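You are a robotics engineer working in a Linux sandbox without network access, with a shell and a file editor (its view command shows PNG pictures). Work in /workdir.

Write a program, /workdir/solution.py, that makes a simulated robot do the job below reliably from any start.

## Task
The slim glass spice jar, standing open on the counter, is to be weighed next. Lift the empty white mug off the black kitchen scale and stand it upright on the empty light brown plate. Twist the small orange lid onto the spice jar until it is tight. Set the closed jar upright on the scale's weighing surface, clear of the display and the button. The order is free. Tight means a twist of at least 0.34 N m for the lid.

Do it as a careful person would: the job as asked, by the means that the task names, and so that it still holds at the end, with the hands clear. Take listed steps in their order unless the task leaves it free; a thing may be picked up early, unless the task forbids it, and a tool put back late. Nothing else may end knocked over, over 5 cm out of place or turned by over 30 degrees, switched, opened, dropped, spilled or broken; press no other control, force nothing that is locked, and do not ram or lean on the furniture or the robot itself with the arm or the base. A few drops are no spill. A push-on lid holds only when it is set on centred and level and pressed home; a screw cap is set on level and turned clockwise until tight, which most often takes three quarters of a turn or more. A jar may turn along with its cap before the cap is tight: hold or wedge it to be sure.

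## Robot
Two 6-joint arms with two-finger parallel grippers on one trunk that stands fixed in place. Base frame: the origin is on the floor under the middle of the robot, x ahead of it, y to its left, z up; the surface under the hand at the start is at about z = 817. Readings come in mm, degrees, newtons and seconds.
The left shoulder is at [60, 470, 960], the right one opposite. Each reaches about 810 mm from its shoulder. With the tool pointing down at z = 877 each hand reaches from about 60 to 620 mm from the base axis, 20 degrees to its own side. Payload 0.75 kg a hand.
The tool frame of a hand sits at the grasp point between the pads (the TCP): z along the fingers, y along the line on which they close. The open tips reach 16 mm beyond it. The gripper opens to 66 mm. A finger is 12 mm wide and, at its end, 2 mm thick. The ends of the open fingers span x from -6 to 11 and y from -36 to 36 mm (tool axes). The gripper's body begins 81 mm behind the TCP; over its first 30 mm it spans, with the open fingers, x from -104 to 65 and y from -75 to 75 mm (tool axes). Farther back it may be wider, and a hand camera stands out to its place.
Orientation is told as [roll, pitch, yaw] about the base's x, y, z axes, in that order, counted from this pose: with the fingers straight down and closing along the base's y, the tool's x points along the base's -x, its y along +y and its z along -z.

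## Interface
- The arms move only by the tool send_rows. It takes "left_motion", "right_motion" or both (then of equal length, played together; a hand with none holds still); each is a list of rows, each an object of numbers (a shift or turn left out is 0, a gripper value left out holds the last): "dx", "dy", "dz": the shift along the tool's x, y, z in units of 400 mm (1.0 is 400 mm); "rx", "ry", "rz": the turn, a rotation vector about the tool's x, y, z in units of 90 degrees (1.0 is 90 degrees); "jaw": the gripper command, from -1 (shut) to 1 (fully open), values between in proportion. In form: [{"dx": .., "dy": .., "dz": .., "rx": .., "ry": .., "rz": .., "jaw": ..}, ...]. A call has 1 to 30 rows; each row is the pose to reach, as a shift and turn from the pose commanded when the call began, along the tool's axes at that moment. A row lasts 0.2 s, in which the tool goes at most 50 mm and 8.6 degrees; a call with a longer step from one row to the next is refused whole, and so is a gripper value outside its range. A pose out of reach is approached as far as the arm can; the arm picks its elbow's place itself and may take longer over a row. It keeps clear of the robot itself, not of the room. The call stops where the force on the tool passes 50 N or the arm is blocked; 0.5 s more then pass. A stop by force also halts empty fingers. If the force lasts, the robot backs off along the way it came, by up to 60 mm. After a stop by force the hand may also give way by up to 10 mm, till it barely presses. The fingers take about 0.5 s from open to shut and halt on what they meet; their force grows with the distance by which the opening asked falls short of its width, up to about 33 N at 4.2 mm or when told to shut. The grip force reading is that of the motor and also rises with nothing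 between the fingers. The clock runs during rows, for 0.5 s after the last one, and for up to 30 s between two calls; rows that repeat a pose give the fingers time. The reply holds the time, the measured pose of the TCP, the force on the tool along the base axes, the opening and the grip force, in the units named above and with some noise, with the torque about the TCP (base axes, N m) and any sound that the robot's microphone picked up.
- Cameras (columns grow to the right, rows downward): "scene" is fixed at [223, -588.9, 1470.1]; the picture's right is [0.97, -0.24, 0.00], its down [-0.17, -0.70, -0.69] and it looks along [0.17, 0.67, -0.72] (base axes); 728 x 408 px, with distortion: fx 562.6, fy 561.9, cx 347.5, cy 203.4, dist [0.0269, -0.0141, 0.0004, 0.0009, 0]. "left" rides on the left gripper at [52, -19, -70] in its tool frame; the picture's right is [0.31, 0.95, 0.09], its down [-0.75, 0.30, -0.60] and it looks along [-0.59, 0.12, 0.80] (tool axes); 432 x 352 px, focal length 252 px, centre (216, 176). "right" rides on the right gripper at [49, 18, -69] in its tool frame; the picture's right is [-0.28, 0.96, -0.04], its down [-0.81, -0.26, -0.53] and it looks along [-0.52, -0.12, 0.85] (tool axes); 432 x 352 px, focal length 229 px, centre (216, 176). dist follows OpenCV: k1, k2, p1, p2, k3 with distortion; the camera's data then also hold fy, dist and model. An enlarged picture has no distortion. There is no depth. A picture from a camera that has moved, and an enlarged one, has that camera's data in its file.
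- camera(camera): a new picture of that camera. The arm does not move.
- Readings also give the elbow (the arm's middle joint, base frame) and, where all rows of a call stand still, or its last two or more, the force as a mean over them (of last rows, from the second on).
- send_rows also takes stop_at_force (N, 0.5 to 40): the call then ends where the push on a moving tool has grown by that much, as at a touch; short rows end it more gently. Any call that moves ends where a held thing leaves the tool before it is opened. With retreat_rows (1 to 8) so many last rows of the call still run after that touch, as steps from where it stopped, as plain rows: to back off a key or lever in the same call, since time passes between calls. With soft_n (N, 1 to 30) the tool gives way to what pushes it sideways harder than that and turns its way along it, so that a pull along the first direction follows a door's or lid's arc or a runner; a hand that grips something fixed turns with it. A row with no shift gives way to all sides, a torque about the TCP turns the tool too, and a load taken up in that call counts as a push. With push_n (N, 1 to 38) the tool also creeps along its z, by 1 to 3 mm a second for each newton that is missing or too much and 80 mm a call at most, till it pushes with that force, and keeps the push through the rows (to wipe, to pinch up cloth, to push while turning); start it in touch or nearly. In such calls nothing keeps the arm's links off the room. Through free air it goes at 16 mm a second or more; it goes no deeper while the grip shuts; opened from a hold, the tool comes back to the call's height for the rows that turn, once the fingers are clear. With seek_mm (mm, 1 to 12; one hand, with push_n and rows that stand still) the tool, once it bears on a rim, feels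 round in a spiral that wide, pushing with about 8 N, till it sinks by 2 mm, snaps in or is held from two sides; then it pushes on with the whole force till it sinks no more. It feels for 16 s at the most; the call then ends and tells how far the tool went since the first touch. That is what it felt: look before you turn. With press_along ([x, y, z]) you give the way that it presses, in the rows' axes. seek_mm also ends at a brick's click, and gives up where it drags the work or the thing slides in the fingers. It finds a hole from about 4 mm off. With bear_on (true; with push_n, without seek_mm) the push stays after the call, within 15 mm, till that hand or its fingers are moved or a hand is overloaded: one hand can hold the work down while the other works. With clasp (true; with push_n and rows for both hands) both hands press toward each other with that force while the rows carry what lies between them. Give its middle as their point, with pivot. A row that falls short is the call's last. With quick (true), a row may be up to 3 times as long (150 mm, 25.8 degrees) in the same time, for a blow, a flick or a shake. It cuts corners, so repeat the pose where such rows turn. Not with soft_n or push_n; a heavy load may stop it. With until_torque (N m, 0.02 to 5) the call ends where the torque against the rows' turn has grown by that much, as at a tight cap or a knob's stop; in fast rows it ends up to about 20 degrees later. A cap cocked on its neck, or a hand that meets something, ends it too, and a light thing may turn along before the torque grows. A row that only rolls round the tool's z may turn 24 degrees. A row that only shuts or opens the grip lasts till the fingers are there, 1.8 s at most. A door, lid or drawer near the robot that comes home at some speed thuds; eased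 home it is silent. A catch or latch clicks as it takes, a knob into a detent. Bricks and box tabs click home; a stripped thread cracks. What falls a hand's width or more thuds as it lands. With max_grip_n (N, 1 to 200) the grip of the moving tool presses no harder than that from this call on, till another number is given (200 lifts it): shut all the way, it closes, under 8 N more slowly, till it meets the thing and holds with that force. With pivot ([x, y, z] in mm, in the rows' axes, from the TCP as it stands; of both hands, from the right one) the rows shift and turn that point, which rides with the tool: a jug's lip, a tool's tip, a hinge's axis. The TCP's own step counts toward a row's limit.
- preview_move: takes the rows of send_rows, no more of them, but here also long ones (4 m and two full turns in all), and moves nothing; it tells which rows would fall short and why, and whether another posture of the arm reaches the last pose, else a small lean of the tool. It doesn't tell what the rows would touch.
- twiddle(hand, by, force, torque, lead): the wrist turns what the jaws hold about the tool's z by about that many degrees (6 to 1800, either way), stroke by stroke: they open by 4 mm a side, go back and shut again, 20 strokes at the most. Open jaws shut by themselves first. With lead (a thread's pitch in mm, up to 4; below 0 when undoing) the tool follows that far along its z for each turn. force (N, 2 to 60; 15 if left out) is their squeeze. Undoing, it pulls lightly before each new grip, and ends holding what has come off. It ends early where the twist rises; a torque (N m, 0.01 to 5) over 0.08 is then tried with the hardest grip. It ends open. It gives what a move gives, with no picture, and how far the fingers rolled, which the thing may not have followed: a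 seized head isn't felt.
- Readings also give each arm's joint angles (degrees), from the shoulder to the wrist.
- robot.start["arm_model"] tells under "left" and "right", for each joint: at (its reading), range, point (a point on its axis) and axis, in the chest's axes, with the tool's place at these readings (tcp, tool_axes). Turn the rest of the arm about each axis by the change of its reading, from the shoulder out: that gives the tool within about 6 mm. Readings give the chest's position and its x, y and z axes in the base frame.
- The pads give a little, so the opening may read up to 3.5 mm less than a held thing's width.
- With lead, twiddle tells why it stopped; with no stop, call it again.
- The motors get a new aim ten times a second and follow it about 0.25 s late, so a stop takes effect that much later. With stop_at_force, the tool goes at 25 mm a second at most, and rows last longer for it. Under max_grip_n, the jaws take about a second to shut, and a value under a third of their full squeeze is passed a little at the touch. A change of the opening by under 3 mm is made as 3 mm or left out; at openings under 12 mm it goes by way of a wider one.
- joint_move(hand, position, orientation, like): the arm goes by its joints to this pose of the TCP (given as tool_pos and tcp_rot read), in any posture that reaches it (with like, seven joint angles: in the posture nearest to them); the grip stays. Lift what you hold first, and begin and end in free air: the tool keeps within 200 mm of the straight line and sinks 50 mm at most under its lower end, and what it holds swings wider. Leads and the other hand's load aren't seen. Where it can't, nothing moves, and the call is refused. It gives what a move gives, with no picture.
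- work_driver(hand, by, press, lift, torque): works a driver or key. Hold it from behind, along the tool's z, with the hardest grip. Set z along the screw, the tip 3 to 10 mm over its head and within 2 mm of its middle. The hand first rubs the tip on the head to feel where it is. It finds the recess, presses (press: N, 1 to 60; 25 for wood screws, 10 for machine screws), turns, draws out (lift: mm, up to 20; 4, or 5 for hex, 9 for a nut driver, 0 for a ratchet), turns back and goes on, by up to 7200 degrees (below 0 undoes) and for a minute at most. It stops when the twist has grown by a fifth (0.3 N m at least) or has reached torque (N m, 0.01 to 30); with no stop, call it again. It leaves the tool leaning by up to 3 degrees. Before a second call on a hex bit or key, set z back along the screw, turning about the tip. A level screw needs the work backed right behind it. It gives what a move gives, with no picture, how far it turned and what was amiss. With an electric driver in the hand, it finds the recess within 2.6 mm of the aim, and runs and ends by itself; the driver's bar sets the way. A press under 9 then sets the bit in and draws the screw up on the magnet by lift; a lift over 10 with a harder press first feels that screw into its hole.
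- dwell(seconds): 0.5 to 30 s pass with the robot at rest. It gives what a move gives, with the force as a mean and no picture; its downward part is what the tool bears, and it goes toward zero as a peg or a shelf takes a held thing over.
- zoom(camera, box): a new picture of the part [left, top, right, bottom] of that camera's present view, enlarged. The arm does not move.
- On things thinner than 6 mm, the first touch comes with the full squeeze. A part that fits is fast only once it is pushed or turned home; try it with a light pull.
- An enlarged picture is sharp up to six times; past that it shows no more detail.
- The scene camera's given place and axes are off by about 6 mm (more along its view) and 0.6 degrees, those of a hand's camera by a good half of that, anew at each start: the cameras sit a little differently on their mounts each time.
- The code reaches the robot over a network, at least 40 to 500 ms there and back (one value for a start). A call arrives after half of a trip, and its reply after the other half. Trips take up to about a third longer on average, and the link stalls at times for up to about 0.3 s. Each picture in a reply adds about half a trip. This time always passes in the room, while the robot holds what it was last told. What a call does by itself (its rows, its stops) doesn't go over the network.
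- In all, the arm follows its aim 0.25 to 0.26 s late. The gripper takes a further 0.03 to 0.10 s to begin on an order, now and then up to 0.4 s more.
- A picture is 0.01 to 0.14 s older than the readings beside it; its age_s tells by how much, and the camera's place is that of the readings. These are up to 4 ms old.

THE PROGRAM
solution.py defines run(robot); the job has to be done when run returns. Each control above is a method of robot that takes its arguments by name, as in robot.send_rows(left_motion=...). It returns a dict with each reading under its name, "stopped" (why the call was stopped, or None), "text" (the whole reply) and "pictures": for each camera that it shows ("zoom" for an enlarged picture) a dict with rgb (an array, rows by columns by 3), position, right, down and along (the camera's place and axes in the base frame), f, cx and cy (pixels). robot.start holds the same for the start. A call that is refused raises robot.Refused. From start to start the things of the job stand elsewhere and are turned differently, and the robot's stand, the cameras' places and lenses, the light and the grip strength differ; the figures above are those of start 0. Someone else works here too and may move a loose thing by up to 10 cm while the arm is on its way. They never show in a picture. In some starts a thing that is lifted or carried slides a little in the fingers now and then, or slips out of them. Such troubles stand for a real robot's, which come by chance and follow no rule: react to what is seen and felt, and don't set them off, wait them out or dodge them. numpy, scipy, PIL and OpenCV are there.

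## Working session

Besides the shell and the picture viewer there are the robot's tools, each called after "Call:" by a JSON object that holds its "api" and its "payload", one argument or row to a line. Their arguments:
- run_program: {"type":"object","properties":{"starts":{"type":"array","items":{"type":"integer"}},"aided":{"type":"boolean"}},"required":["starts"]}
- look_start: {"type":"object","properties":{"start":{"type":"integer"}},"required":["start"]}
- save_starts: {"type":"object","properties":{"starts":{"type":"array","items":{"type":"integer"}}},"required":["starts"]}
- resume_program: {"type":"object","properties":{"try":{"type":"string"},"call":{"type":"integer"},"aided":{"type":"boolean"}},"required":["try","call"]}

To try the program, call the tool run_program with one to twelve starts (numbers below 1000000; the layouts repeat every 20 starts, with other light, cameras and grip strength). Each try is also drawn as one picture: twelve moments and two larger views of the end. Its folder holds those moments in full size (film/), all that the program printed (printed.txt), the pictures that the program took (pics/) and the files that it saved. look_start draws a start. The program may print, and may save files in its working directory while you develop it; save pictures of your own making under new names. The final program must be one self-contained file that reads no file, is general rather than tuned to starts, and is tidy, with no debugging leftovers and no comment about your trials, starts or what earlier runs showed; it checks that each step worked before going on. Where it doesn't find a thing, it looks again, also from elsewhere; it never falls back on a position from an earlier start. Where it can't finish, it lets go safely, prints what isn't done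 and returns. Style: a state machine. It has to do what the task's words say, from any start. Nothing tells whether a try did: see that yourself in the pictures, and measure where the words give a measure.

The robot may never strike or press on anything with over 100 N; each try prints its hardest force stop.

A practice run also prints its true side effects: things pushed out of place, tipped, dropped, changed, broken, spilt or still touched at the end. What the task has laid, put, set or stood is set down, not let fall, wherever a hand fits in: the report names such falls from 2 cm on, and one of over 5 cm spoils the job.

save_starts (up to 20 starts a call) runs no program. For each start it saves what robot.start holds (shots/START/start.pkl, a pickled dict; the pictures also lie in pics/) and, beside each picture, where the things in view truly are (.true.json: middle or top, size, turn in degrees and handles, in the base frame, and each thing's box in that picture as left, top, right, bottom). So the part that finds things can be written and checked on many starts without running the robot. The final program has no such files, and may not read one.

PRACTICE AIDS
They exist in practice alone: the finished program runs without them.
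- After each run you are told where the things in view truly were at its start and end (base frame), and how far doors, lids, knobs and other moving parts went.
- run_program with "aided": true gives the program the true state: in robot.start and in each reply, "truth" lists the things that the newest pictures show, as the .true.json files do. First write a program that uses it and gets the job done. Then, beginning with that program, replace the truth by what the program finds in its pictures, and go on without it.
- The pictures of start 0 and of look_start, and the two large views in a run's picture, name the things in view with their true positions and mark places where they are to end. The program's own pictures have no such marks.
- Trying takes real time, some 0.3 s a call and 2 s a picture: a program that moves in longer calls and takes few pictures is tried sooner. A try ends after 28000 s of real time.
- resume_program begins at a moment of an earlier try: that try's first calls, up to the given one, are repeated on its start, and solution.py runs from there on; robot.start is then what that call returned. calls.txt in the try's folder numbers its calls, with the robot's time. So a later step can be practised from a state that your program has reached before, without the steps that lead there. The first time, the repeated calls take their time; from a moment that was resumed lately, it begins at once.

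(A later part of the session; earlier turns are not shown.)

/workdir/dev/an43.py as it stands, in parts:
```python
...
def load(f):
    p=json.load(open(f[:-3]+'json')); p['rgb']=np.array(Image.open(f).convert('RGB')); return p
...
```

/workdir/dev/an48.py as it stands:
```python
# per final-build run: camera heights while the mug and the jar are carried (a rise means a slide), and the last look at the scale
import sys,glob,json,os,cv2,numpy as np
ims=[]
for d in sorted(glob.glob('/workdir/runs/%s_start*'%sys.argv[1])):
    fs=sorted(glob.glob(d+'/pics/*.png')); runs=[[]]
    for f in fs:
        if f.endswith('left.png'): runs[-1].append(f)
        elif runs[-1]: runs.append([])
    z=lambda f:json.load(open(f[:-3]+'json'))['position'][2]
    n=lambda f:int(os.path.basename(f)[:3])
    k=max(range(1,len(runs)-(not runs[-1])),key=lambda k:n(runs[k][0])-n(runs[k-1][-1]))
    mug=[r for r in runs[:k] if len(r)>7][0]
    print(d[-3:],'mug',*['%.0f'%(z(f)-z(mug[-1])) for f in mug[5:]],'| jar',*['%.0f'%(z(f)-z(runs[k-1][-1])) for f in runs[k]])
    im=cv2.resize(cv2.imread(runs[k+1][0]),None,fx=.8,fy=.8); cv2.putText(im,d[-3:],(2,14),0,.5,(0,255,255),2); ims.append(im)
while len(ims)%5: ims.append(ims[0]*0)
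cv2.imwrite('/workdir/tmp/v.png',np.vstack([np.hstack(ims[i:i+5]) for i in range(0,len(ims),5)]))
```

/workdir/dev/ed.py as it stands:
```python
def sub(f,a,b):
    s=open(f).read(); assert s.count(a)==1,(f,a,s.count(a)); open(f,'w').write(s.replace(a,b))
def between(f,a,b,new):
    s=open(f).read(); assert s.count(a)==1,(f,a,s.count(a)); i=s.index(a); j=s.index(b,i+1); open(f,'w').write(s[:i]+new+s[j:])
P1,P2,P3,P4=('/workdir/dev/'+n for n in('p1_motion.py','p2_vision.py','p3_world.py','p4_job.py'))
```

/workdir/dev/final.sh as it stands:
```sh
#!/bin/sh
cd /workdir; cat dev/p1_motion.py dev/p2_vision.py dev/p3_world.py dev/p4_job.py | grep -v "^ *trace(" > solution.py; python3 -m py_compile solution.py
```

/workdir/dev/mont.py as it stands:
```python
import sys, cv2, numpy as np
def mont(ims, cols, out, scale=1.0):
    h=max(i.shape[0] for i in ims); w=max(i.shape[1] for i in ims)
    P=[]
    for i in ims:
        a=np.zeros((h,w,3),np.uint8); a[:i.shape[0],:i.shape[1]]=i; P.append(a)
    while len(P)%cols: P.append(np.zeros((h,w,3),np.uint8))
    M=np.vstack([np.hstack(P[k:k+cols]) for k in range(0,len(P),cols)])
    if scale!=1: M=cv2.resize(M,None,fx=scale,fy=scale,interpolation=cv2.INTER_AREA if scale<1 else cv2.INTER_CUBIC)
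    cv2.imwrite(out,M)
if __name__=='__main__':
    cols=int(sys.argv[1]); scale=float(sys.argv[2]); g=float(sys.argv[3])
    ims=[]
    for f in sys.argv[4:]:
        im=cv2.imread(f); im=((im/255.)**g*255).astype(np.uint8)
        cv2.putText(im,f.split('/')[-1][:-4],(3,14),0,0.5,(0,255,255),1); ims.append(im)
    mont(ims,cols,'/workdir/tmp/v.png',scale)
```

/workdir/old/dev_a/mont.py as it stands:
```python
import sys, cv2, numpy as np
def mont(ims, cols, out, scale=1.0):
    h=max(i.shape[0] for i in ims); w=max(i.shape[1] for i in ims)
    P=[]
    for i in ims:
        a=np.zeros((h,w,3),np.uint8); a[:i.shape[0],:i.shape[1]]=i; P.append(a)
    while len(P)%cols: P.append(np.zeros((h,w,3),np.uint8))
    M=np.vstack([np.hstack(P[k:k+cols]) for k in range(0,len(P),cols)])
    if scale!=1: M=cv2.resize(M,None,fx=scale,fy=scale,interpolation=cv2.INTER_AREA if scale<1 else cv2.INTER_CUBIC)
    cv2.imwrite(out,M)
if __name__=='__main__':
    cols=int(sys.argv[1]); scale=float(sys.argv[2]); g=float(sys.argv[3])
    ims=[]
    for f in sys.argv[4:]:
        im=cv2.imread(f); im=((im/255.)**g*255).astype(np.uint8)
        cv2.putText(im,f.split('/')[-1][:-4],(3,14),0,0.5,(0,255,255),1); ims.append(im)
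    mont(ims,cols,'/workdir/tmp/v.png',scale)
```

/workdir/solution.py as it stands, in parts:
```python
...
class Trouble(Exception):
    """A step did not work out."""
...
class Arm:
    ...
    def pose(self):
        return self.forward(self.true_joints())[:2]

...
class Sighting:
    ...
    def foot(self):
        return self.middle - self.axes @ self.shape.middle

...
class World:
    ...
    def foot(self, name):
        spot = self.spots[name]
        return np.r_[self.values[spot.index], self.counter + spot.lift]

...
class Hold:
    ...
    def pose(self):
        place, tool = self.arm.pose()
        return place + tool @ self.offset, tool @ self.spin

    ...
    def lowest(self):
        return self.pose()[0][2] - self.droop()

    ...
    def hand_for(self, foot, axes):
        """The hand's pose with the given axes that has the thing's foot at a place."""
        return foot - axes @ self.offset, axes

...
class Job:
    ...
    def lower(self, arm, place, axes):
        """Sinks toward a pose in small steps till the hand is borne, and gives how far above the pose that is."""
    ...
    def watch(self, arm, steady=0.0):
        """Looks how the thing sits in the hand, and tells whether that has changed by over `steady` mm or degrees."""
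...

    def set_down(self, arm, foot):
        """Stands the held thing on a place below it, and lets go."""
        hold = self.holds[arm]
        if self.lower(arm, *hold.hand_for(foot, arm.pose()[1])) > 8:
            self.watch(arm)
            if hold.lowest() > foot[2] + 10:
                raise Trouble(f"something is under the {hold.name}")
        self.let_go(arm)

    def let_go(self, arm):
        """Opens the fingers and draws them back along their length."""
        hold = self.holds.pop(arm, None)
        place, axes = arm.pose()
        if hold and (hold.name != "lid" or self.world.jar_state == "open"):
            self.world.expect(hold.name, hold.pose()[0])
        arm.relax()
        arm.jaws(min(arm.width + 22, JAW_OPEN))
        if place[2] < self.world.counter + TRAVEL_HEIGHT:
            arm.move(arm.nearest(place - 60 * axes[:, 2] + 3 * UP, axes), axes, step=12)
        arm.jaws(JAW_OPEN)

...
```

Call:
{"api": "run_program", "payload": {
  "starts": [140,141,142,143,144,145,146,147,148,154]
}}

```text
start 140: the program ran to its end; ended at 307 s after 206 calls; force stops 0; side effects: none; picture: runs/036_start140/film.png
truly, at the start (base frame, mm): enamel mug middle [462.0, 23.0, 875.0], turned 89.0 degrees; plate top [423.0, 279.0, 825.0], turned -76.0 degrees; spice jar middle [377.0, -167.0, 867.0], turned -56.0 degrees; kitchen scale pan top [461.0, 8.0, 835.0], turned -91.0 degrees; kitchen scale tare button middle [357.0, -46.0, 836.0], slid to -0.0 (shut 0.0, open 2.0); lid middle [497.0, -238.0, 826.0], turned 61.0 degrees; kitchen scale middle [444.0, 8.0, 826.0], turned -91.0 degrees; plate middle [423.0, 279.0, 828.0], turned -76.0 degrees; enamel mug middle [636.0, -253.0, 857.0], turned 150.0 degrees;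 enamel mug middle [641.0, -378.0, 857.0], turned -140.0 degrees; teaspoon middle [653.0, -84.0, 824.0], turned 124.0 degrees
truly, at the end (base frame, mm): enamel mug middle [426.0, 297.0, 865.0], turned 97.0 degrees; plate top [423.0, 279.0, 825.0], turned -76.0 degrees; spice jar middle [464.0, 6.0, 885.0], turned -55.0 degrees; kitchen scale pan top [461.0, 8.0, 835.0], turned -91.0 degrees; plate middle [423.0, 279.0, 828.0], turned -76.0 degrees; dish brush middle [363.0, -711.0, 836.0], turned 77.0 degrees; lid middle [464.0, 6.0, 929.0], turned 156.0 degrees; measuring jug middle [610.0, 481.0, 889.0], turned -34.0 degrees; kitchen scale middle [444.0, 8.0, 826.0], turned -91.0 degrees; kitchen scale tare button middle [357.0, -46.0, 836.0], slid to -0.0 (shut 0.0, open 2.0); flask cup middle [445.0, 481.0, 664.0], turned -102.0 degrees
truly, parts that move: kitchen scale tare button slides from 0 (shut) to 2 (open) mm: -0 at the start, -0 to -0 on the way, -0 at the end; toaster browning dial turns from 0 (shut) to 250 (open) degrees: 100 at the start, 100 to 100 on the way, 100 at the end; toaster cancel button slides from 0 (shut) to 2 (open) mm: -0 at the start, -0 to -0 on the way, -0 at the end; toaster lever slides from 0 (shut) to 76 (open) mm: -0 at the start, -0 to -0 on the way, -0 at the end; utensil drawer slides from 0 (shut) to 380 (open) mm: 0 at the start, 0 to 0 on the way, 0 at the end; lunch box lid turns from 0 (shut) to 105 (open) degrees: -0 at the start, -0 to -0 on the way, -0 at the end; right hob knob turns from 0 (shut) to 175 (open) degrees: 0 at the start, 0 to 0 on the way, 0 at the end; timer dial turns from 0 (shut) to 355 (open) degrees: 0 at the start, 0 to 0 on the way, 0 at the end
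The lid is tight: it bore 0.66 N m after 273 degrees.
The job is done.

start 141: the program ran to its end; ended at 269 s after 210 calls; force stops 0; side effects: none; picture: runs/036_start141/film.png
truly, at the start (base frame, mm): enamel mug middle [431.0, 58.0, 871.0], turned 107.0 degrees; plate top [429.0, 298.0, 822.0], turned 84.0 degrees; spice jar middle [386.0, -122.0, 863.0], turned -92.0 degrees; kitchen scale pan top [435.0, 44.0, 831.0], turned -73.0 degrees; kitchen scale middle [418.0, 38.0, 822.0], turned -73.0 degrees; kitchen scale tare button middle [353.0, -40.0, 832.0], slid to -0.0 (shut 0.0, open 2.0); lid middle [463.0, -171.0, 822.0], turned 137.0 degrees; plate middle [429.0, 298.0, 825.0], turned 84.0 degrees; teaspoon middle [621.0, -69.0, 820.0], turned 123.0 degrees; enamel mug middle [649.0, -212.0, 853.0], turned 154.0 degrees; enamel mug middle [662.0, -337.0, 853.0], turned -136.0 degrees
truly, at the end (base frame, mm): enamel mug middle [425.0, 311.0, 862.0], turned 107.0 degrees; spice jar middle [438.0, 42.0, 881.0], turned -101.0 degrees; kitchen scale pan top [435.0, 44.0, 831.0], turned -73.0 degrees; dish brush middle [385.0, -669.0, 832.0], turned 89.0 degrees; plate middle [429.0, 298.0, 825.0], turned 84.0 degrees; lid middle [438.0, 42.0, 925.0], turned -146.0 degrees; kitchen scale middle [418.0, 38.0, 822.0], turned -73.0 degrees; measuring jug middle [579.0, 541.0, 885.0], turned -27.0 degrees; kitchen scale tare button middle [353.0, -40.0, 832.0], slid to -0.0 (shut 0.0, open 2.0)
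truly, parts that move: kitchen scale tare button slides from 0 (shut) to 2 (open) mm: -0 at the start, -0 to -0 on the way, -0 at the end; toaster browning dial turns from 0 (shut) to 250 (open) degrees: 100 at the start, 100 to 100 on the way, 100 at the end; toaster cancel button slides from 0 (shut) to 2 (open) mm: -0 at the start, -0 to -0 on the way, -0 at the end; utensil drawer slides from 0 (shut) to 380 (open) mm: 0 at the start, 0 to 0 on the way, 0 at the end; toaster lever slides from 0 (shut) to 76 (open) mm: -0 at the start, -0 to -0 on the way, -0 at the end; kettle switch turns from 0 (shut) to 14 (open) degrees: 0 at the start, 0 to 0 on the way, 0 at the end; timer dial turns from 0 (shut) to 355 (open) degrees: 0 at the start, 0 to 0 on the way, 0 at the end; right hob knob turns from 0 (shut) to 175 (open) degrees: 0 at the start, 0 to 0 on the way, 0 at the end
The lid is tight: it bore 0.67 N m after 290 degrees.
The job is done.

start 142: the program ran to its end; ended at 236 s after 203 calls; force stops 0; side effects: none; picture: runs/036_start142/film.png
truly, at the start (base frame, mm): enamel mug middle [431.0, 98.0, 883.0], turned 100.0 degrees; plate top [450.0, 285.0, 833.0], turned -108.0 degrees; spice jar middle [333.0, -99.0, 875.0], turned 40.0 degrees; kitchen scale pan top [433.0, 83.0, 843.0], turned -80.0 degrees; kitchen scale middle [415.0, 80.0, 834.0], turned -80.0 degrees; lid middle [423.0, -79.0, 834.0], turned 126.0 degrees; kitchen scale tare button middle [340.0, 11.0, 844.0], slid to -0.0 (shut 0.0, open 2.0); plate middle [450.0, 285.0, 836.0], turned -108.0 degrees; teaspoon middle [572.0, -43.0, 832.0], turned 46.0 degrees; enamel mug middle [634.0, -139.0, 865.0], turned 157.0 degrees; enamel mug middle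 [654.0, -262.0, 865.0], turned -133.0 degrees; toaster cancel button middle [701.0, 61.0, 863.0], slid to -0.0 (shut 0.0, open 2.0); toaster browning dial middle [705.0, 1.0, 863.0], turned to 100.0 degrees (shut 0.0, open 250.0); utensil drawer middle [531.0, -81.0, 641.0], slid to 0.0 (shut 0.0, open 380.0)
truly, at the end (base frame, mm): enamel mug middle [447.0, 301.0, 873.0], turned 104.0 degrees; plate top [450.0, 285.0, 833.0], turned -108.0 degrees; spice jar middle [431.0, 82.0, 893.0], turned 40.0 degrees; kitchen scale pan top [433.0, 83.0, 843.0], turned -80.0 degrees; dish brush middle [421.0, -558.0, 844.0], turned 108.0 degrees; plate middle [450.0, 285.0, 836.0], turned -108.0 degrees; lid middle [431.0, 82.0, 937.0], turned -119.0 degrees; kitchen scale middle [415.0, 80.0, 834.0], turned -80.0 degrees; kitchen scale tare button middle [340.0, 11.0, 844.0], slid to -0.0 (shut 0.0, open 2.0)
truly, parts that move: kitchen scale tare button slides from 0 (shut) to 2 (open) mm: -0 at the start, -0 to -0 on the way, -0 at the end; toaster cancel button slides from 0 (shut) to 2 (open) mm: -0 at the start, -0 to -0 on the way, -0 at the end; toaster browning dial turns from 0 (shut) to 250 (open) degrees: 100 at the start, 100 to 100 on the way, 100 at the end; utensil drawer slides from 0 (shut) to 380 (open) mm: 0 at the start, 0 to 0 on the way, 0 at the end; timer dial turns from 0 (shut) to 355 (open) degrees: 0 at the start, 0 to 0 on the way, 0 at the end; toaster lever slides from 0 (shut) to 76 (open) mm: -0 at the start, -0 to -0 on the way, -0 at the end; kettle switch turns from 0 (shut) to 14 (open) degrees: 0 at the start, 0 to 0 on the way, 0 at the end
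The lid is tight: it bore 0.73 N m after 274 degrees.
The job is done.

start 143: the program ran to its end; ended at 288 s after 197 calls; force stops 0; side effects: none; picture: runs/036_start143/film.png
truly, at the start (base frame, mm): enamel mug middle [442.0, -50.0, 885.0], turned 75.0 degrees; plate top [533.0, 205.0, 836.0], turned -117.0 degrees; spice jar middle [330.0, -174.0, 877.0], turned -164.0 degrees; kitchen scale middle [421.0, -60.0, 836.0], turned -105.0 degrees; kitchen scale tare button middle [323.0, -91.0, 846.0], slid to -0.0 (shut 0.0, open 2.0); plate middle [533.0, 205.0, 839.0], turned -117.0 degrees; lid middle [433.0, -245.0, 836.0], turned 125.0 degrees; teaspoon middle [587.0, -174.0, 834.0], turned 45.0 degrees; enamel mug middle [601.0, -295.0, 867.0], turned 146.0 degrees; toaster cancel button middle [704.0, -112.0, 865.0], slid to -0.0 (shut 0.0, open 2.0)
truly, at the end (base frame, mm): enamel mug middle [537.0, 219.0, 876.0], turned 77.0 degrees; plate top [534.0, 205.0, 836.0], turned -117.0 degrees; spice jar middle [440.0, -68.0, 895.0], turned -166.0 degrees; kitchen scale pan top [438.0, -65.0, 845.0], turned -105.0 degrees; dish brush middle [306.0, -671.0, 847.0], turned 75.0 degrees; plate middle [534.0, 205.0, 839.0], turned -117.0 degrees; enamel mug middle [597.0, -420.0, 867.0], turned -144.0 degrees
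truly, parts that move: kitchen scale tare button slides from 0 (shut) to 2 (open) mm: -0 at the start, -0 to -0 on the way, -0 at the end; toaster cancel button slides from 0 (shut) to 2 (open) mm: -0 at the start, -0 to -0 on the way, -0 at the end; toaster browning dial turns from 0 (shut) to 250 (open) degrees: 100 at the start, 100 to 100 on the way, 100 at the end; toaster lever slides from 0 (shut) to 76 (open) mm: -0 at the start, -0 to -0 on the way, -0 at the end; kettle switch turns from 0 (shut) to 14 (open) degrees: 0 at the start, 0 to 0 on the way, 0 at the end; kettle lid turns from 0 (shut) to 82 (open) degrees: -0 at the start, -0 to -0 on the way, -0 at the end; timer dial turns from 0 (shut) to 355 (open) degrees: 0 at the start, 0 to 0 on the way, 0 at the end; utensil drawer slides from 0 (shut) to 380 (open) mm: 0 at the start, 0 to 0 on the way, 0 at the end
The lid is tight: it bore 0.79 N m after 276 degrees.
The job is done.

start 144: the program ran to its end; ended at 413 s after 261 calls; force stops 0; side effects: none; picture: runs/036_start144/film.png
truly, at the start (base frame, mm): enamel mug middle [427.0, 40.0, 869.0], turned 82.0 degrees; plate top [444.0, 279.0, 820.0], turned 176.0 degrees; spice jar middle [308.0, -101.0, 861.0], turned 17.0 degrees; kitchen scale middle [407.0, 27.0, 820.0], turned -98.0 degrees; kitchen scale tare button middle [315.0, -16.0, 830.0], slid to -0.0 (shut 0.0, open 2.0); plate middle [444.0, 279.0, 823.0], turned 176.0 degrees; lid middle [409.0, -105.0, 820.0], turned 53.0 degrees; teaspoon middle [584.0, -66.0, 818.0], turned 144.0 degrees; enamel mug middle [577.0, -217.0, 851.0], turned 146.0 degrees; enamel mug middle [574.0, -342.0, 851.0], turned -144.0 degrees; toaster cancel button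 middle [680.0, -34.0, 849.0], slid to -0.0 (shut 0.0, open 2.0)
truly, at the end (base frame, mm): enamel mug middle [451.0, 290.0, 860.0], turned 80.0 degrees; plate top [444.0, 279.0, 820.0], turned 176.0 degrees; spice jar middle [428.0, 25.0, 879.0], turned 11.0 degrees; kitchen scale pan top [425.0, 25.0, 829.0], turned -98.0 degrees; dish brush middle [273.0, -610.0, 830.0], turned 93.0 degrees; plate middle [444.0, 279.0, 823.0], turned 176.0 degrees; lid middle [428.0, 25.0, 923.0], turned -96.0 degrees; kitchen scale middle [407.0, 27.0, 820.0], turned -98.0 degrees; kitchen scale tare button middle [315.0, -16.0, 830.0], slid to -0.0 (shut 0.0, open 2.0); measuring jug middle [636.0, 513.0, 883.0], turned -51.0 degrees; tap spout middle [651.0, -638.0, 1083.0], turned to 0.0 degrees (shut 0.0, open 60.0)
truly, parts that move: kitchen scale tare button slides from 0 (shut) to 2 (open) mm: -0 at the start, -0 to -0 on the way, -0 at the end; toaster cancel button slides from 0 (shut) to 2 (open) mm: -0 at the start, -0 to -0 on the way, -0 at the end; toaster browning dial turns from 0 (shut) to 250 (open) degrees: 100 at the start, 100 to 100 on the way, 100 at the end; toaster lever slides from 0 (shut) to 76 (open) mm: -0 at the start, -0 to -0 on the way, -0 at the end; kettle switch turns from 0 (shut) to 14 (open) degrees: 0 at the start, 0 to 0 on the way, 0 at the end; kettle lid turns from 0 (shut) to 82 (open) degrees: -0 at the start, -0 to -0 on the way, -0 at the end; utensil drawer slides from 0 (shut) to 380 (open) mm: 0 at the start, 0 to 0 on the way, 0 at the end; timer dial turns from 0 (shut) to 355 (open) degrees: 0 at the start, 0 to 0 on the way, 0 at the end
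The lid is tight: it bore 0.87 N m after 282 degrees.
place_jar: something is under the jar
The job is done.

start 145: the program ran to its end; ended at 330 s after 241 calls; force stops 0; side effects: none; picture: runs/036_start145/film.png
truly, at the start (base frame, mm): enamel mug middle [442.0, 47.0, 869.0], turned 85.0 degrees; plate top [488.0, 231.0, 819.0], turned -95.0 degrees; spice jar middle [370.0, -100.0, 861.0], turned -108.0 degrees; kitchen scale pan top [441.0, 32.0, 829.0], turned -95.0 degrees; kitchen scale middle [423.0, 34.0, 820.0], turned -95.0 degrees; kitchen scale tare button middle [333.0, -14.0, 830.0], slid to -0.0 (shut 0.0, open 2.0); plate middle [488.0, 231.0, 822.0], turned -95.0 degrees; lid middle [476.0, -189.0, 820.0], turned 33.0 degrees; enamel mug middle [609.0, -223.0, 851.0], turned 148.0 degrees; teaspoon middle [595.0, -99.0, 818.0], turned 46.0 degrees; enamel mug middle [609.0, -349.0, 851.0], turned -142.0 degrees; toaster browning dial middle [701.0, -97.0, 849.0], turned to 100.0 degrees (shut 0.0, open 250.0)
truly, at the end (base frame, mm): enamel mug middle [490.0, 242.0, 859.0], turned 82.0 degrees; spice jar middle [444.0, 29.0, 879.0], turned -108.0 degrees; kitchen scale pan top [441.0, 32.0, 829.0], turned -95.0 degrees; dish brush middle [336.0, -646.0, 830.0], turned 94.0 degrees; plate middle [488.0, 231.0, 822.0], turned -95.0 degrees; lid middle [444.0, 29.0, 923.0], turned 146.0 degrees; kitchen scale middle [423.0, 34.0, 820.0], turned -95.0 degrees; kitchen scale tare button middle [333.0, -14.0, 830.0], slid to -0.0 (shut 0.0, open 2.0); measuring jug middle [593.0, 535.0, 883.0], turned -64.0 degrees
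truly, parts that move: kitchen scale tare button slides from 0 (shut) to 2 (open) mm: -0 at the start, -0 to -0 on the way, -0 at the end; toaster browning dial turns from 0 (shut) to 250 (open) degrees: 100 at the start, 100 to 100 on the way, 100 at the end; toaster cancel button slides from 0 (shut) to 2 (open) mm: -0 at the start, -0 to -0 on the way, -0 at the end; toaster lever slides from 0 (shut) to 76 (open) mm: -0 at the start, -0 to -0 on the way, -0 at the end; kettle switch turns from 0 (shut) to 14 (open) degrees: 0 at the start, 0 to 0 on the way, 0 at the end; utensil drawer slides from 0 (shut) to 380 (open) mm: 0 at the start, 0 to 0 on the way, 0 at the end; kettle lid turns from 0 (shut) to 82 (open) degrees: -0 at the start, -0 to -0 on the way, -0 at the end; timer dial turns from 0 (shut) to 355 (open) degrees: 0 at the start, 0 to 0 on the way, 0 at the end
The lid is tight: it bore 0.77 N m after 277 degrees.
The job is done.

start 146: the program ran to its end; ended at 240 s after 205 calls; force stops 0; side effects: none; picture: runs/036_start146/film.png
truly, at the start (base frame, mm): enamel mug middle [442.0, 88.0, 880.0], turned 91.0 degrees; plate top [491.0, 293.0, 831.0], turned 144.0 degrees; spice jar middle [355.0, -80.0, 872.0], turned -92.0 degrees; kitchen scale pan top [443.0, 73.0, 840.0], turned -89.0 degrees; kitchen scale tare button middle [339.0, 17.0, 841.0], slid to -0.0 (shut 0.0, open 2.0); measuring jug middle [505.0, 614.0, 895.0], turned -39.0 degrees; lid middle [530.0, -108.0, 831.0], turned 113.0 degrees; slice of bread middle [544.0, 786.0, 838.0]; kitchen scale middle [425.0, 73.0, 831.0], turned -89.0 degrees; side plate middle [542.0, 782.0, 832.0], turned -84.0 degrees; enamel mug middle [637.0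, -153.0, 862.0], turned 156.0 degrees; left hob knob middle [658.0, 745.0, 838.0], turned to 0.0 degrees (shut 0.0, open 175.0); enamel mug middle [656.0, -276.0, 862.0], turned -134.0 degrees; teaspoon middle [633.0, -6.0, 829.0], turned 57.0 degrees; right hob knob middle [675.0, 596.0, 838.0], turned to 0.0 degrees (shut 0.0, open 175.0); toaster browning dial middle [709.0, -14.0, 860.0], turned to 100.0 degrees (shut 0.0, open 250.0)
truly, at the end (base frame, mm): enamel mug middle [493.0, 305.0, 871.0], turned 88.0 degrees; plate top [491.0, 293.0, 831.0], turned 144.0 degrees; spice jar middle [446.0, 71.0, 890.0], turned -92.0 degrees; kitchen scale pan top [443.0, 73.0, 840.0], turned -89.0 degrees; dish brush middle [398.0, -629.0, 842.0], turned 94.0 degrees; plate middle [491.0, 293.0, 834.0], turned 144.0 degrees; lid middle [446.0, 71.0, 935.0], turned -96.0 degrees; kitchen scale middle [425.0, 73.0, 831.0], turned -89.0 degrees; kitchen scale tare button middle [339.0, 17.0, 841.0], slid to -0.0 (shut 0.0, open 2.0); measuring jug middle [505.0, 614.0, 895.0], turned -39.0 degrees
truly, parts that move: kitchen scale tare button slides from 0 (shut) to 2 (open) mm: -0 at the start, -0 to -0 on the way, -0 at the end; left hob knob turns from 0 (shut) to 175 (open) degrees: 0 at the start, 0 to 0 on the way, 0 at the end; right hob knob turns from 0 (shut) to 175 (open) degrees: 0 at the start, 0 to 0 on the way, 0 at the end; toaster browning dial turns from 0 (shut) to 250 (open) degrees: 100 at the start, 100 to 100 on the way, 100 at the end; toaster cancel button slides from 0 (shut) to 2 (open) mm: -0 at the start, -0 to -0 on the way, -0 at the end; utensil drawer slides from 0 (shut) to 380 (open) mm: 0 at the start, 0 to 0 on the way, 0 at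 the end; kettle switch turns from 0 (shut) to 14 (open) degrees: 0 at the start, 0 to 0 on the way, 0 at the end; timer dial turns from 0 (shut) to 355 (open) degrees: 0 at the start, 0 to 0 on the way, 0 at the end
The lid is tight: it bore 0.84 N m after 289 degrees.
The job is done.

start 147: the program ran to its end; ended at 331 s after 219 calls; force stops 0; side effects: none; picture: runs/036_start147/film.png
truly, at the start (base frame, mm): enamel mug middle [462.0, -6.0, 868.0], turned 83.0 degrees; plate top [432.0, 222.0, 819.0], turned -25.0 degrees; spice jar middle [361.0, -141.0, 860.0], turned 149.0 degrees; lid middle [461.0, -182.0, 819.0], turned 107.0 degrees; kitchen scale tare button middle [351.0, -63.0, 829.0], slid to -0.0 (shut 0.0, open 2.0); kitchen scale middle [443.0, -18.0, 819.0], turned -97.0 degrees; plate middle [432.0, 222.0, 822.0], turned -25.0 degrees; enamel mug middle [644.0, -233.0, 850.0], turned 152.0 degrees; teaspoon middle [601.0, -98.0, 817.0], turned 101.0 degrees; enamel mug middle [653.0, -358.0, 850.0], turned -138.0 degrees
truly, at the end (base frame, mm): enamel mug middle [439.0, 232.0, 859.0], turned 78.0 degrees; plate top [432.0, 222.0, 819.0], turned -25.0 degrees; spice jar middle [462.0, -23.0, 878.0], turned 149.0 degrees; kitchen scale pan top [460.0, -21.0, 828.0], turned -97.0 degrees; dish brush middle [389.0, -647.0, 830.0], turned 93.0 degrees; plate middle [432.0, 222.0, 822.0], turned -25.0 degrees; lid middle [462.0, -23.0, 922.0], turned -178.0 degrees; kitchen scale middle [443.0, -18.0, 819.0], turned -97.0 degrees; kitchen scale tare button middle [351.0, -63.0, 829.0], slid to -0.0 (shut 0.0, open 2.0)
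truly, parts that move: kitchen scale tare button slides from 0 (shut) to 2 (open) mm: -0 at the start, -0 to -0 on the way, -0 at the end; toaster browning dial turns from 0 (shut) to 250 (open) degrees: 100 at the start, 100 to 100 on the way, 100 at the end; toaster cancel button slides from 0 (shut) to 2 (open) mm: -0 at the start, -0 to -0 on the way, -0 at the end; toaster lever slides from 0 (shut) to 76 (open) mm: -0 at the start, -0 to -0 on the way, -0 at the end; utensil drawer slides from 0 (shut) to 380 (open) mm: 0 at the start, 0 to 0 on the way, 0 at the end; kettle switch turns from 0 (shut) to 14 (open) degrees: 0 at the start, 0 to 0 on the way, 0 at the end; timer dial turns from 0 (shut) to 355 (open) degrees: 0 at the start, 0 to 0 on the way, 0 at the end
take_mug: the mug is not where it was
The lid is tight: it bore 0.72 N m after 276 degrees.
The job is done.

start 148: the program ran to its end; ended at 290 s after 219 calls; force stops 0; side effects: none; picture: runs/036_start148/film.png
truly, at the start (base frame, mm): enamel mug middle [477.0, -31.0, 885.0], turned 68.0 degrees; plate top [560.0, 154.0, 836.0], turned -5.0 degrees; spice jar middle [385.0, -185.0, 877.0], turned 66.0 degrees; kitchen scale tare button middle [354.0, -56.0, 846.0], slid to -0.0 (shut 0.0, open 2.0); kitchen scale middle [455.0, -38.0, 836.0], turned -112.0 degrees; plate middle [560.0, 154.0, 839.0], turned -5.0 degrees; lid middle [550.0, -227.0, 836.0], turned 119.0 degrees; teaspoon middle [644.0, -148.0, 834.0], turned 36.0 degrees
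truly, at the end (base frame, mm): enamel mug middle [573.0, 165.0, 876.0], turned 74.0 degrees; plate top [560.0, 154.0, 836.0], turned -5.0 degrees; spice jar middle [475.0, -45.0, 895.0], turned 68.0 degrees; kitchen scale pan top [471.0, -45.0, 845.0], turned -112.0 degrees; dish brush middle [348.0, -684.0, 847.0], turned 99.0 degrees; plate middle [560.0, 154.0, 839.0], turned -5.0 degrees; kitchen scale tare button middle [354.0, -56.0, 846.0], slid to -0.0 (shut 0.0, open 2.0); lid middle [475.0, -45.0, 940.0], turned 165.0 degrees
truly, parts that move: kitchen scale tare button slides from 0 (shut) to 2 (open) mm: -0 at the start, -0 to -0 on the way, -0 at the end; toaster browning dial turns from 0 (shut) to 250 (open) degrees: 100 at the start, 100 to 100 on the way, 100 at the end; toaster cancel button slides from 0 (shut) to 2 (open) mm: -0 at the start, -0 to -0 on the way, -0 at the end; toaster lever slides from 0 (shut) to 76 (open) mm: -0 at the start, -0 to -0 on the way, -0 at the end; utensil drawer slides from 0 (shut) to 380 (open) mm: 0 at the start, 0 to 0 on the way, 0 at the end; kettle switch turns from 0 (shut) to 14 (open) degrees: 0 at the start, 0 to 0 on the way, 0 at the end; timer dial turns from 0 (shut) to 355 (open) degrees: 0 at the start, 0 to 0 on the way, 0 at the end; right hob knob turns from 0 (shut) to 175 (open) degrees: 0 at the start, 0 to 0 on the way, 0 at the end
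The lid is tight: it bore 0.73 N m after 341 degrees.
The job is done.

start 154: the program ran to its end; ended at 284 s after 221 calls; force stops 0; side effects: none; picture: runs/036_start154/film.png
truly, at the start (base frame, mm): enamel mug middle [408.0, -35.0, 887.0], turned 85.0 degrees; plate top [366.0, 180.0, 838.0], turned 79.0 degrees; spice jar middle [278.0, -186.0, 879.0], turned -40.0 degrees; kitchen scale pan top [407.0, -50.0, 847.0], turned -95.0 degrees; kitchen scale middle [389.0, -49.0, 838.0], turned -95.0 degrees; kitchen scale tare button middle [298.0, -95.0, 849.0], slid to -0.0 (shut 0.0, open 2.0); plate middle [366.0, 180.0, 841.0], turned 79.0 degrees; lid middle [444.0, -256.0, 838.0], turned 55.0 degrees; teaspoon middle [548.0, -79.0, 837.0], turned 79.0 degrees; enamel mug middle [576.0, -413.0, 869.0], turned -143.0 degrees; enamel mug middle [577.0, -288.0, 869.0], turned 147.0 degrees; toaster cancel button middle [675.0, -102.0, 867.0], slid to -0.0 (shut 0.0, open 2.0); dish brush middle [296.0, -680.0, 849.0], turned 104.0 degrees; toaster browning dial middle [669.0, -162.0, 867.0], turned to 100.0 degrees (shut 0.0, open 250.0); tap spout middle [660.0, -707.0, 1102.0], turned to 0.0 degrees (shut 0.0, open 60.0); timer dial middle [718.0, 238.0, 877.0], turned to 0.0 degrees (shut 0.0, open 355.0)
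truly, at the end (base frame, mm): enamel mug middle [370.0, 192.0, 878.0], turned 89.0 degrees; plate top [366.0, 180.0, 838.0], turned 79.0 degrees; spice jar middle [407.0, -55.0, 897.0], turned -49.0 degrees; kitchen scale pan top [407.0, -50.0, 847.0], turned -95.0 degrees; dish brush middle [296.0, -680.0, 849.0], turned 104.0 degrees; plate middle [366.0, 180.0, 841.0], turned 79.0 degrees; measuring jug middle [592.0, 435.0, 902.0], turned -124.0 degrees; enamel mug middle [576.0, -413.0, 869.0], turned -143.0 degrees; lid middle [407.0, -55.0, 942.0], turned 152.0 degrees
truly, parts that move: kitchen scale tare button slides from 0 (shut) to 2 (open) mm: -0 at the start, -0 to -0 on the way, -0 at the end; toaster cancel button slides from 0 (shut) to 2 (open) mm: -0 at the start, -0 to -0 on the way, -0 at the end; toaster browning dial turns from 0 (shut) to 250 (open) degrees: 100 at the start, 100 to 100 on the way, 100 at the end; tap spout turns from 0 (shut) to 60 (open) degrees: 0 at the start, 0 to 0 on the way, 0 at the end; timer dial turns from 0 (shut) to 355 (open) degrees: 0 at the start, 0 to 0 on the way, 0 at the end; toaster lever slides from 0 (shut) to 76 (open) mm: -0 at the start, -0 to -0 on the way, -0 at the end; kettle switch turns from 0 (shut) to 14 (open) degrees: 0 at the start, 0 to 0 on the way, 0 at the end; utensil drawer slides from 0 (shut) to 380 (open) mm: 0 at the start, 0 to 0 on the way, 0 at the end
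The lid is tight: it bore 0.65 N m after 288 degrees.
The job is done.
```

```bash
cd /workdir/dev && export OMP_NUM_THREADS=1 && for s in 144 147; do ls ../runs/036_start$s/pics | grep png | sed 's/.png//' | tr '\n' ' '; echo; done; python an48.py 036
```

```text
000_left 000_right 000_scene 003_scene 004_zoom 006_zoom 007_zoom 012_right 014_right 017_right 021_left 023_left 026_left 028_left 031_left 037_left 042_left 044_left 047_left 050_left 052_left 055_left 057_left 060_left 062_left 065_left 066_zoom 083_left 087_scene 089_left 092_left 094_left 105_left 107_right 110_right 116_right 117_right 201_zoom 203_left 205_left 207_left 209_left 211_left 214_left 216_left 218_left 219_zoom 223_left 250_scene 252_left 254_left 256_left 265_zoom 267_left 269_left 271_left 273_left 275_left 278_left 280_left 282_left 284_zoom 297_left 300_scene 
000_left 000_right 000_scene 003_scene 004_zoom 006_zoom 007_zoom 011_right 014_right 017_right 021_left 023_left 026_left 028_left 031_left 032_zoom 047_scene 048_scene 050_left 053_left 059_left 064_left 066_left 069_left 071_left 074_left 076_left 078_left 081_left 083_left 086_left 087_zoom 103_left 107_scene 109_left 112_left 114_left 122_left 126_right 128_right 136_right 137_right 220_zoom 223_left 225_left 227_left 229_left 231_left 233_left 236_left 237_zoom 252_left 255_scene 
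140 mug 76 41 -7 -3 -3 -2 -2 -1 -2 -2 -0 0 -1 0 | jar 33 34 34 34 34 33 34 34 34
141 mug -7 2 1 2 2 1 2 0 1 0 0 | jar 34 43 43 43 43 43 43 44
142 mug -4 2 1 -0 0 0 1 0 0 | jar 34 35 34 32 32 32 32 32 34
143 mug 1 -0 -0 -0 0 0 -0 2 1 -0 0 0 | jar 30 30 29 29 30 29 30
144 mug -7 -2 -2 -1 -1 -0 0 0 1 1 0 | jar 31 30 29 30 29 31 32 31
145 mug -6 0 0 1 0 0 0 1 0 | jar 32 35 33 35 33 35 36
146 mug -0 -0 0 0 1 1 1 -0 1 0 | jar 31 31 32 33 34 33 32 33
147 mug -1 -1 0 0 0 0 -0 0 | jar 31 31 32 31 31 33 31
148 mug 4 1 -0 -1 1 -0 1 1 0 | jar 32 30 30 30 31 31 31
154 mug -1 -2 -2 -3 -1 -1 -2 -0 -0 0 | jar 33 27 27 28 28 28 28 29
```

View /workdir/tmp/v.png

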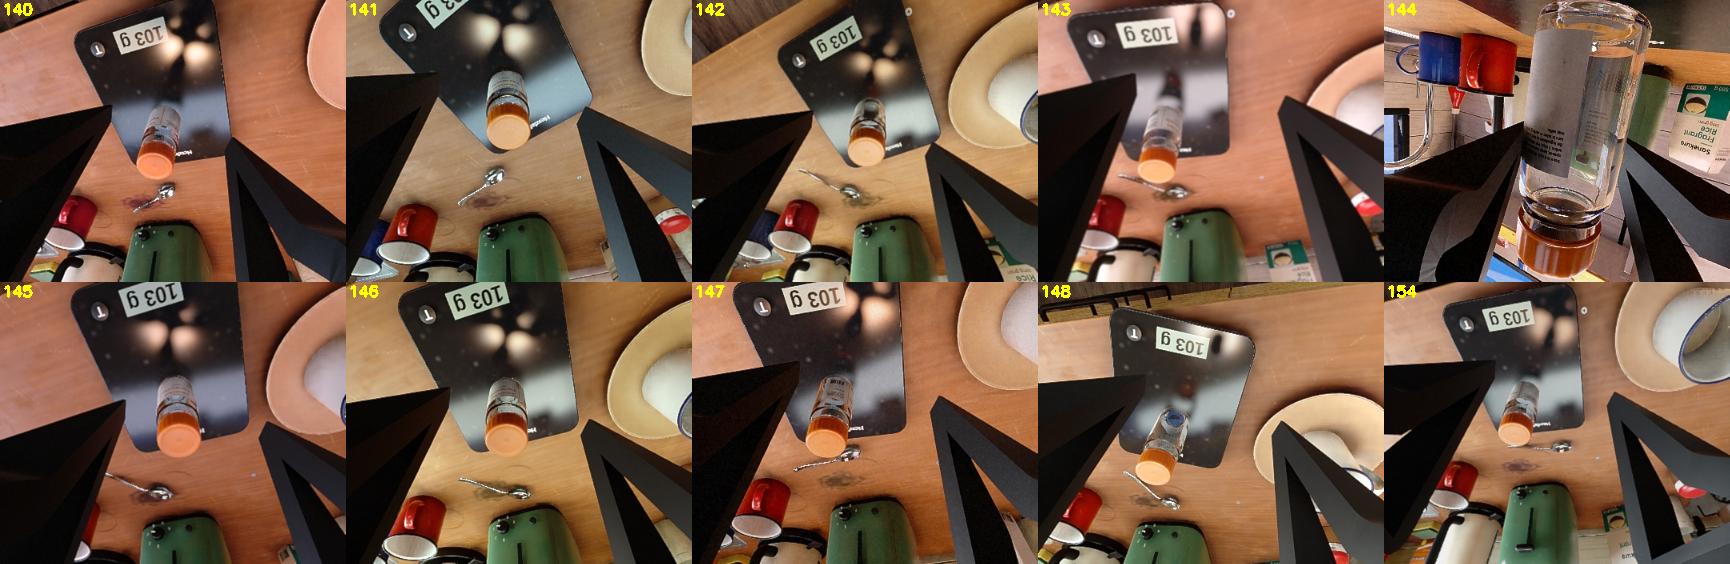

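```bash
cd /workdir/dev && for n in 105 218 223; do python -c "import json;print($n,json.load(open('../runs/036_start144/pics/${n}_left.json'))['position'])"; done; grep -n "" ../runs/036_start144/calls.txt | awk '/zoom/{print}' | tr '\n' ';'; echo; python - <<'EOF'
import cv2,numpy as np,json,glob
from mont import mont
ims=[]
for s,ns in((147,'003_scene 028_left 031_left 032_zoom'),(140,None)):
    D=f'../runs/036_start{s}/pics/'
    for n in ns.split() if ns else [f.split('/')[-1][:-4] for f in sorted(glob.glob(D+'*left.png'))[4:12:2]]:
        im=cv2.resize(cv2.imread(D+n+'.png'),(432,352)); cv2.putText(im,f'{s} {n}',(3,14),0,.5,(0,255,255),2); ims.append(im)
mont(ims,4,'../tmp/v.png',.8)
EOF
ls ../runs/036_start140/pics | grep png | sed 's/.png//' | head -32 | tr '\n' ' '
```

```text
105 [214.9, -59.6, 834.3]
218 [334.0, 66.0, 865.1]
223 [335.9, 62.7, 860.9]
4:4 11.8 s zoom;5:5 12.8 s zoom;6:6 13.9 s zoom;52:52 89.7 s zoom;168:168 277.4 s zoom;185:185 300.9 s zoom;228:228 363.0 s zoom;246:246 387.9 s zoom;
000_left 000_right 000_scene 003_scene 004_zoom 006_zoom 007_zoom 011_right 013_right 016_right 020_left 022_left 025_left 027_left 030_left 033_left 036_left 042_left 046_left 048_left 050_left 053_left 055_left 058_left 060_left 062_left 065_left 067_left 070_left 071_zoom 086_left 090_scene 
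```

View /workdir/tmp/v.png

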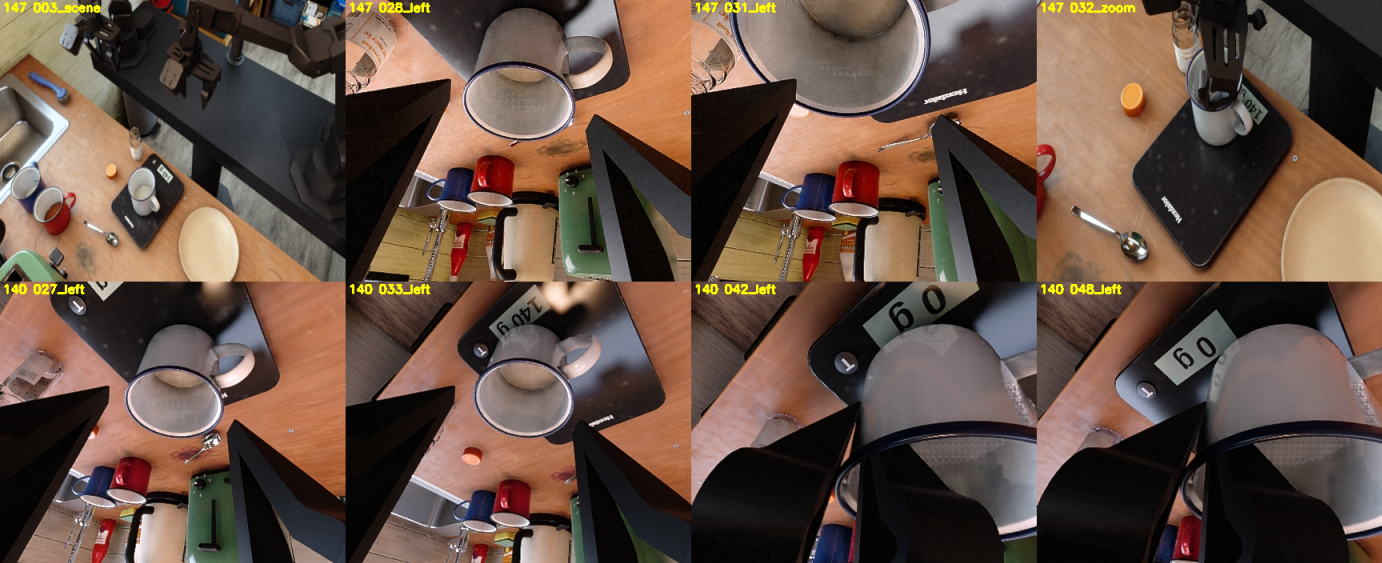

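```bash
cd /workdir/dev && cat > e63.py <<'EOF'
from ed import *
between(P4,'    def set_down(self, arm, foot):','    def let_go','''    def set_down(self, arm, foot):
        """Stands the held thing on a place below it, and lets go; if the hand halts too high, it tries once more."""
        hold = self.holds[arm]
        for _ in range(2):
            if self.lower(arm, *hold.hand_for(foot, arm.pose()[1])) < 8:
                break
            self.watch(arm)
            if hold.lowest() < foot[2] + 8:
                break
        else:
            raise Trouble(f"something is under the {hold.name}")
        self.let_go(arm)

''')
sub(P4,"if hold.lowest() < foot[2] + 8:","if hold.lowest() < foot[2] + 10:")
EOF
python e63.py && sh final.sh && cp ../solution.py ../tmp/solution_037.py && md5sum ../solution.py && diff ../tmp/solution_036.py ../solution.py
```

```text
19cd23c04133075e9b36965d135b9423  ../solution.py
1202c1202
<         """Stands the held thing on a place below it, and lets go."""
---
>         """Stands the held thing on a place below it, and lets go; if the hand halts too high, it tries once more."""
1204c1204,1206
<         if self.lower(arm, *hold.hand_for(foot, arm.pose()[1])) > 8:
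---
>         for _ in range(2):
>             if self.lower(arm, *hold.hand_for(foot, arm.pose()[1])) < 8:
>                 break
1206,1207c1208,1211
<             if hold.lowest() > foot[2] + 10:
<                 raise Trouble(f"something is under the {hold.name}")
---
>             if hold.lowest() < foot[2] + 10:
>                 break
>         else:
>             raise Trouble(f"something is under the {hold.name}")
```

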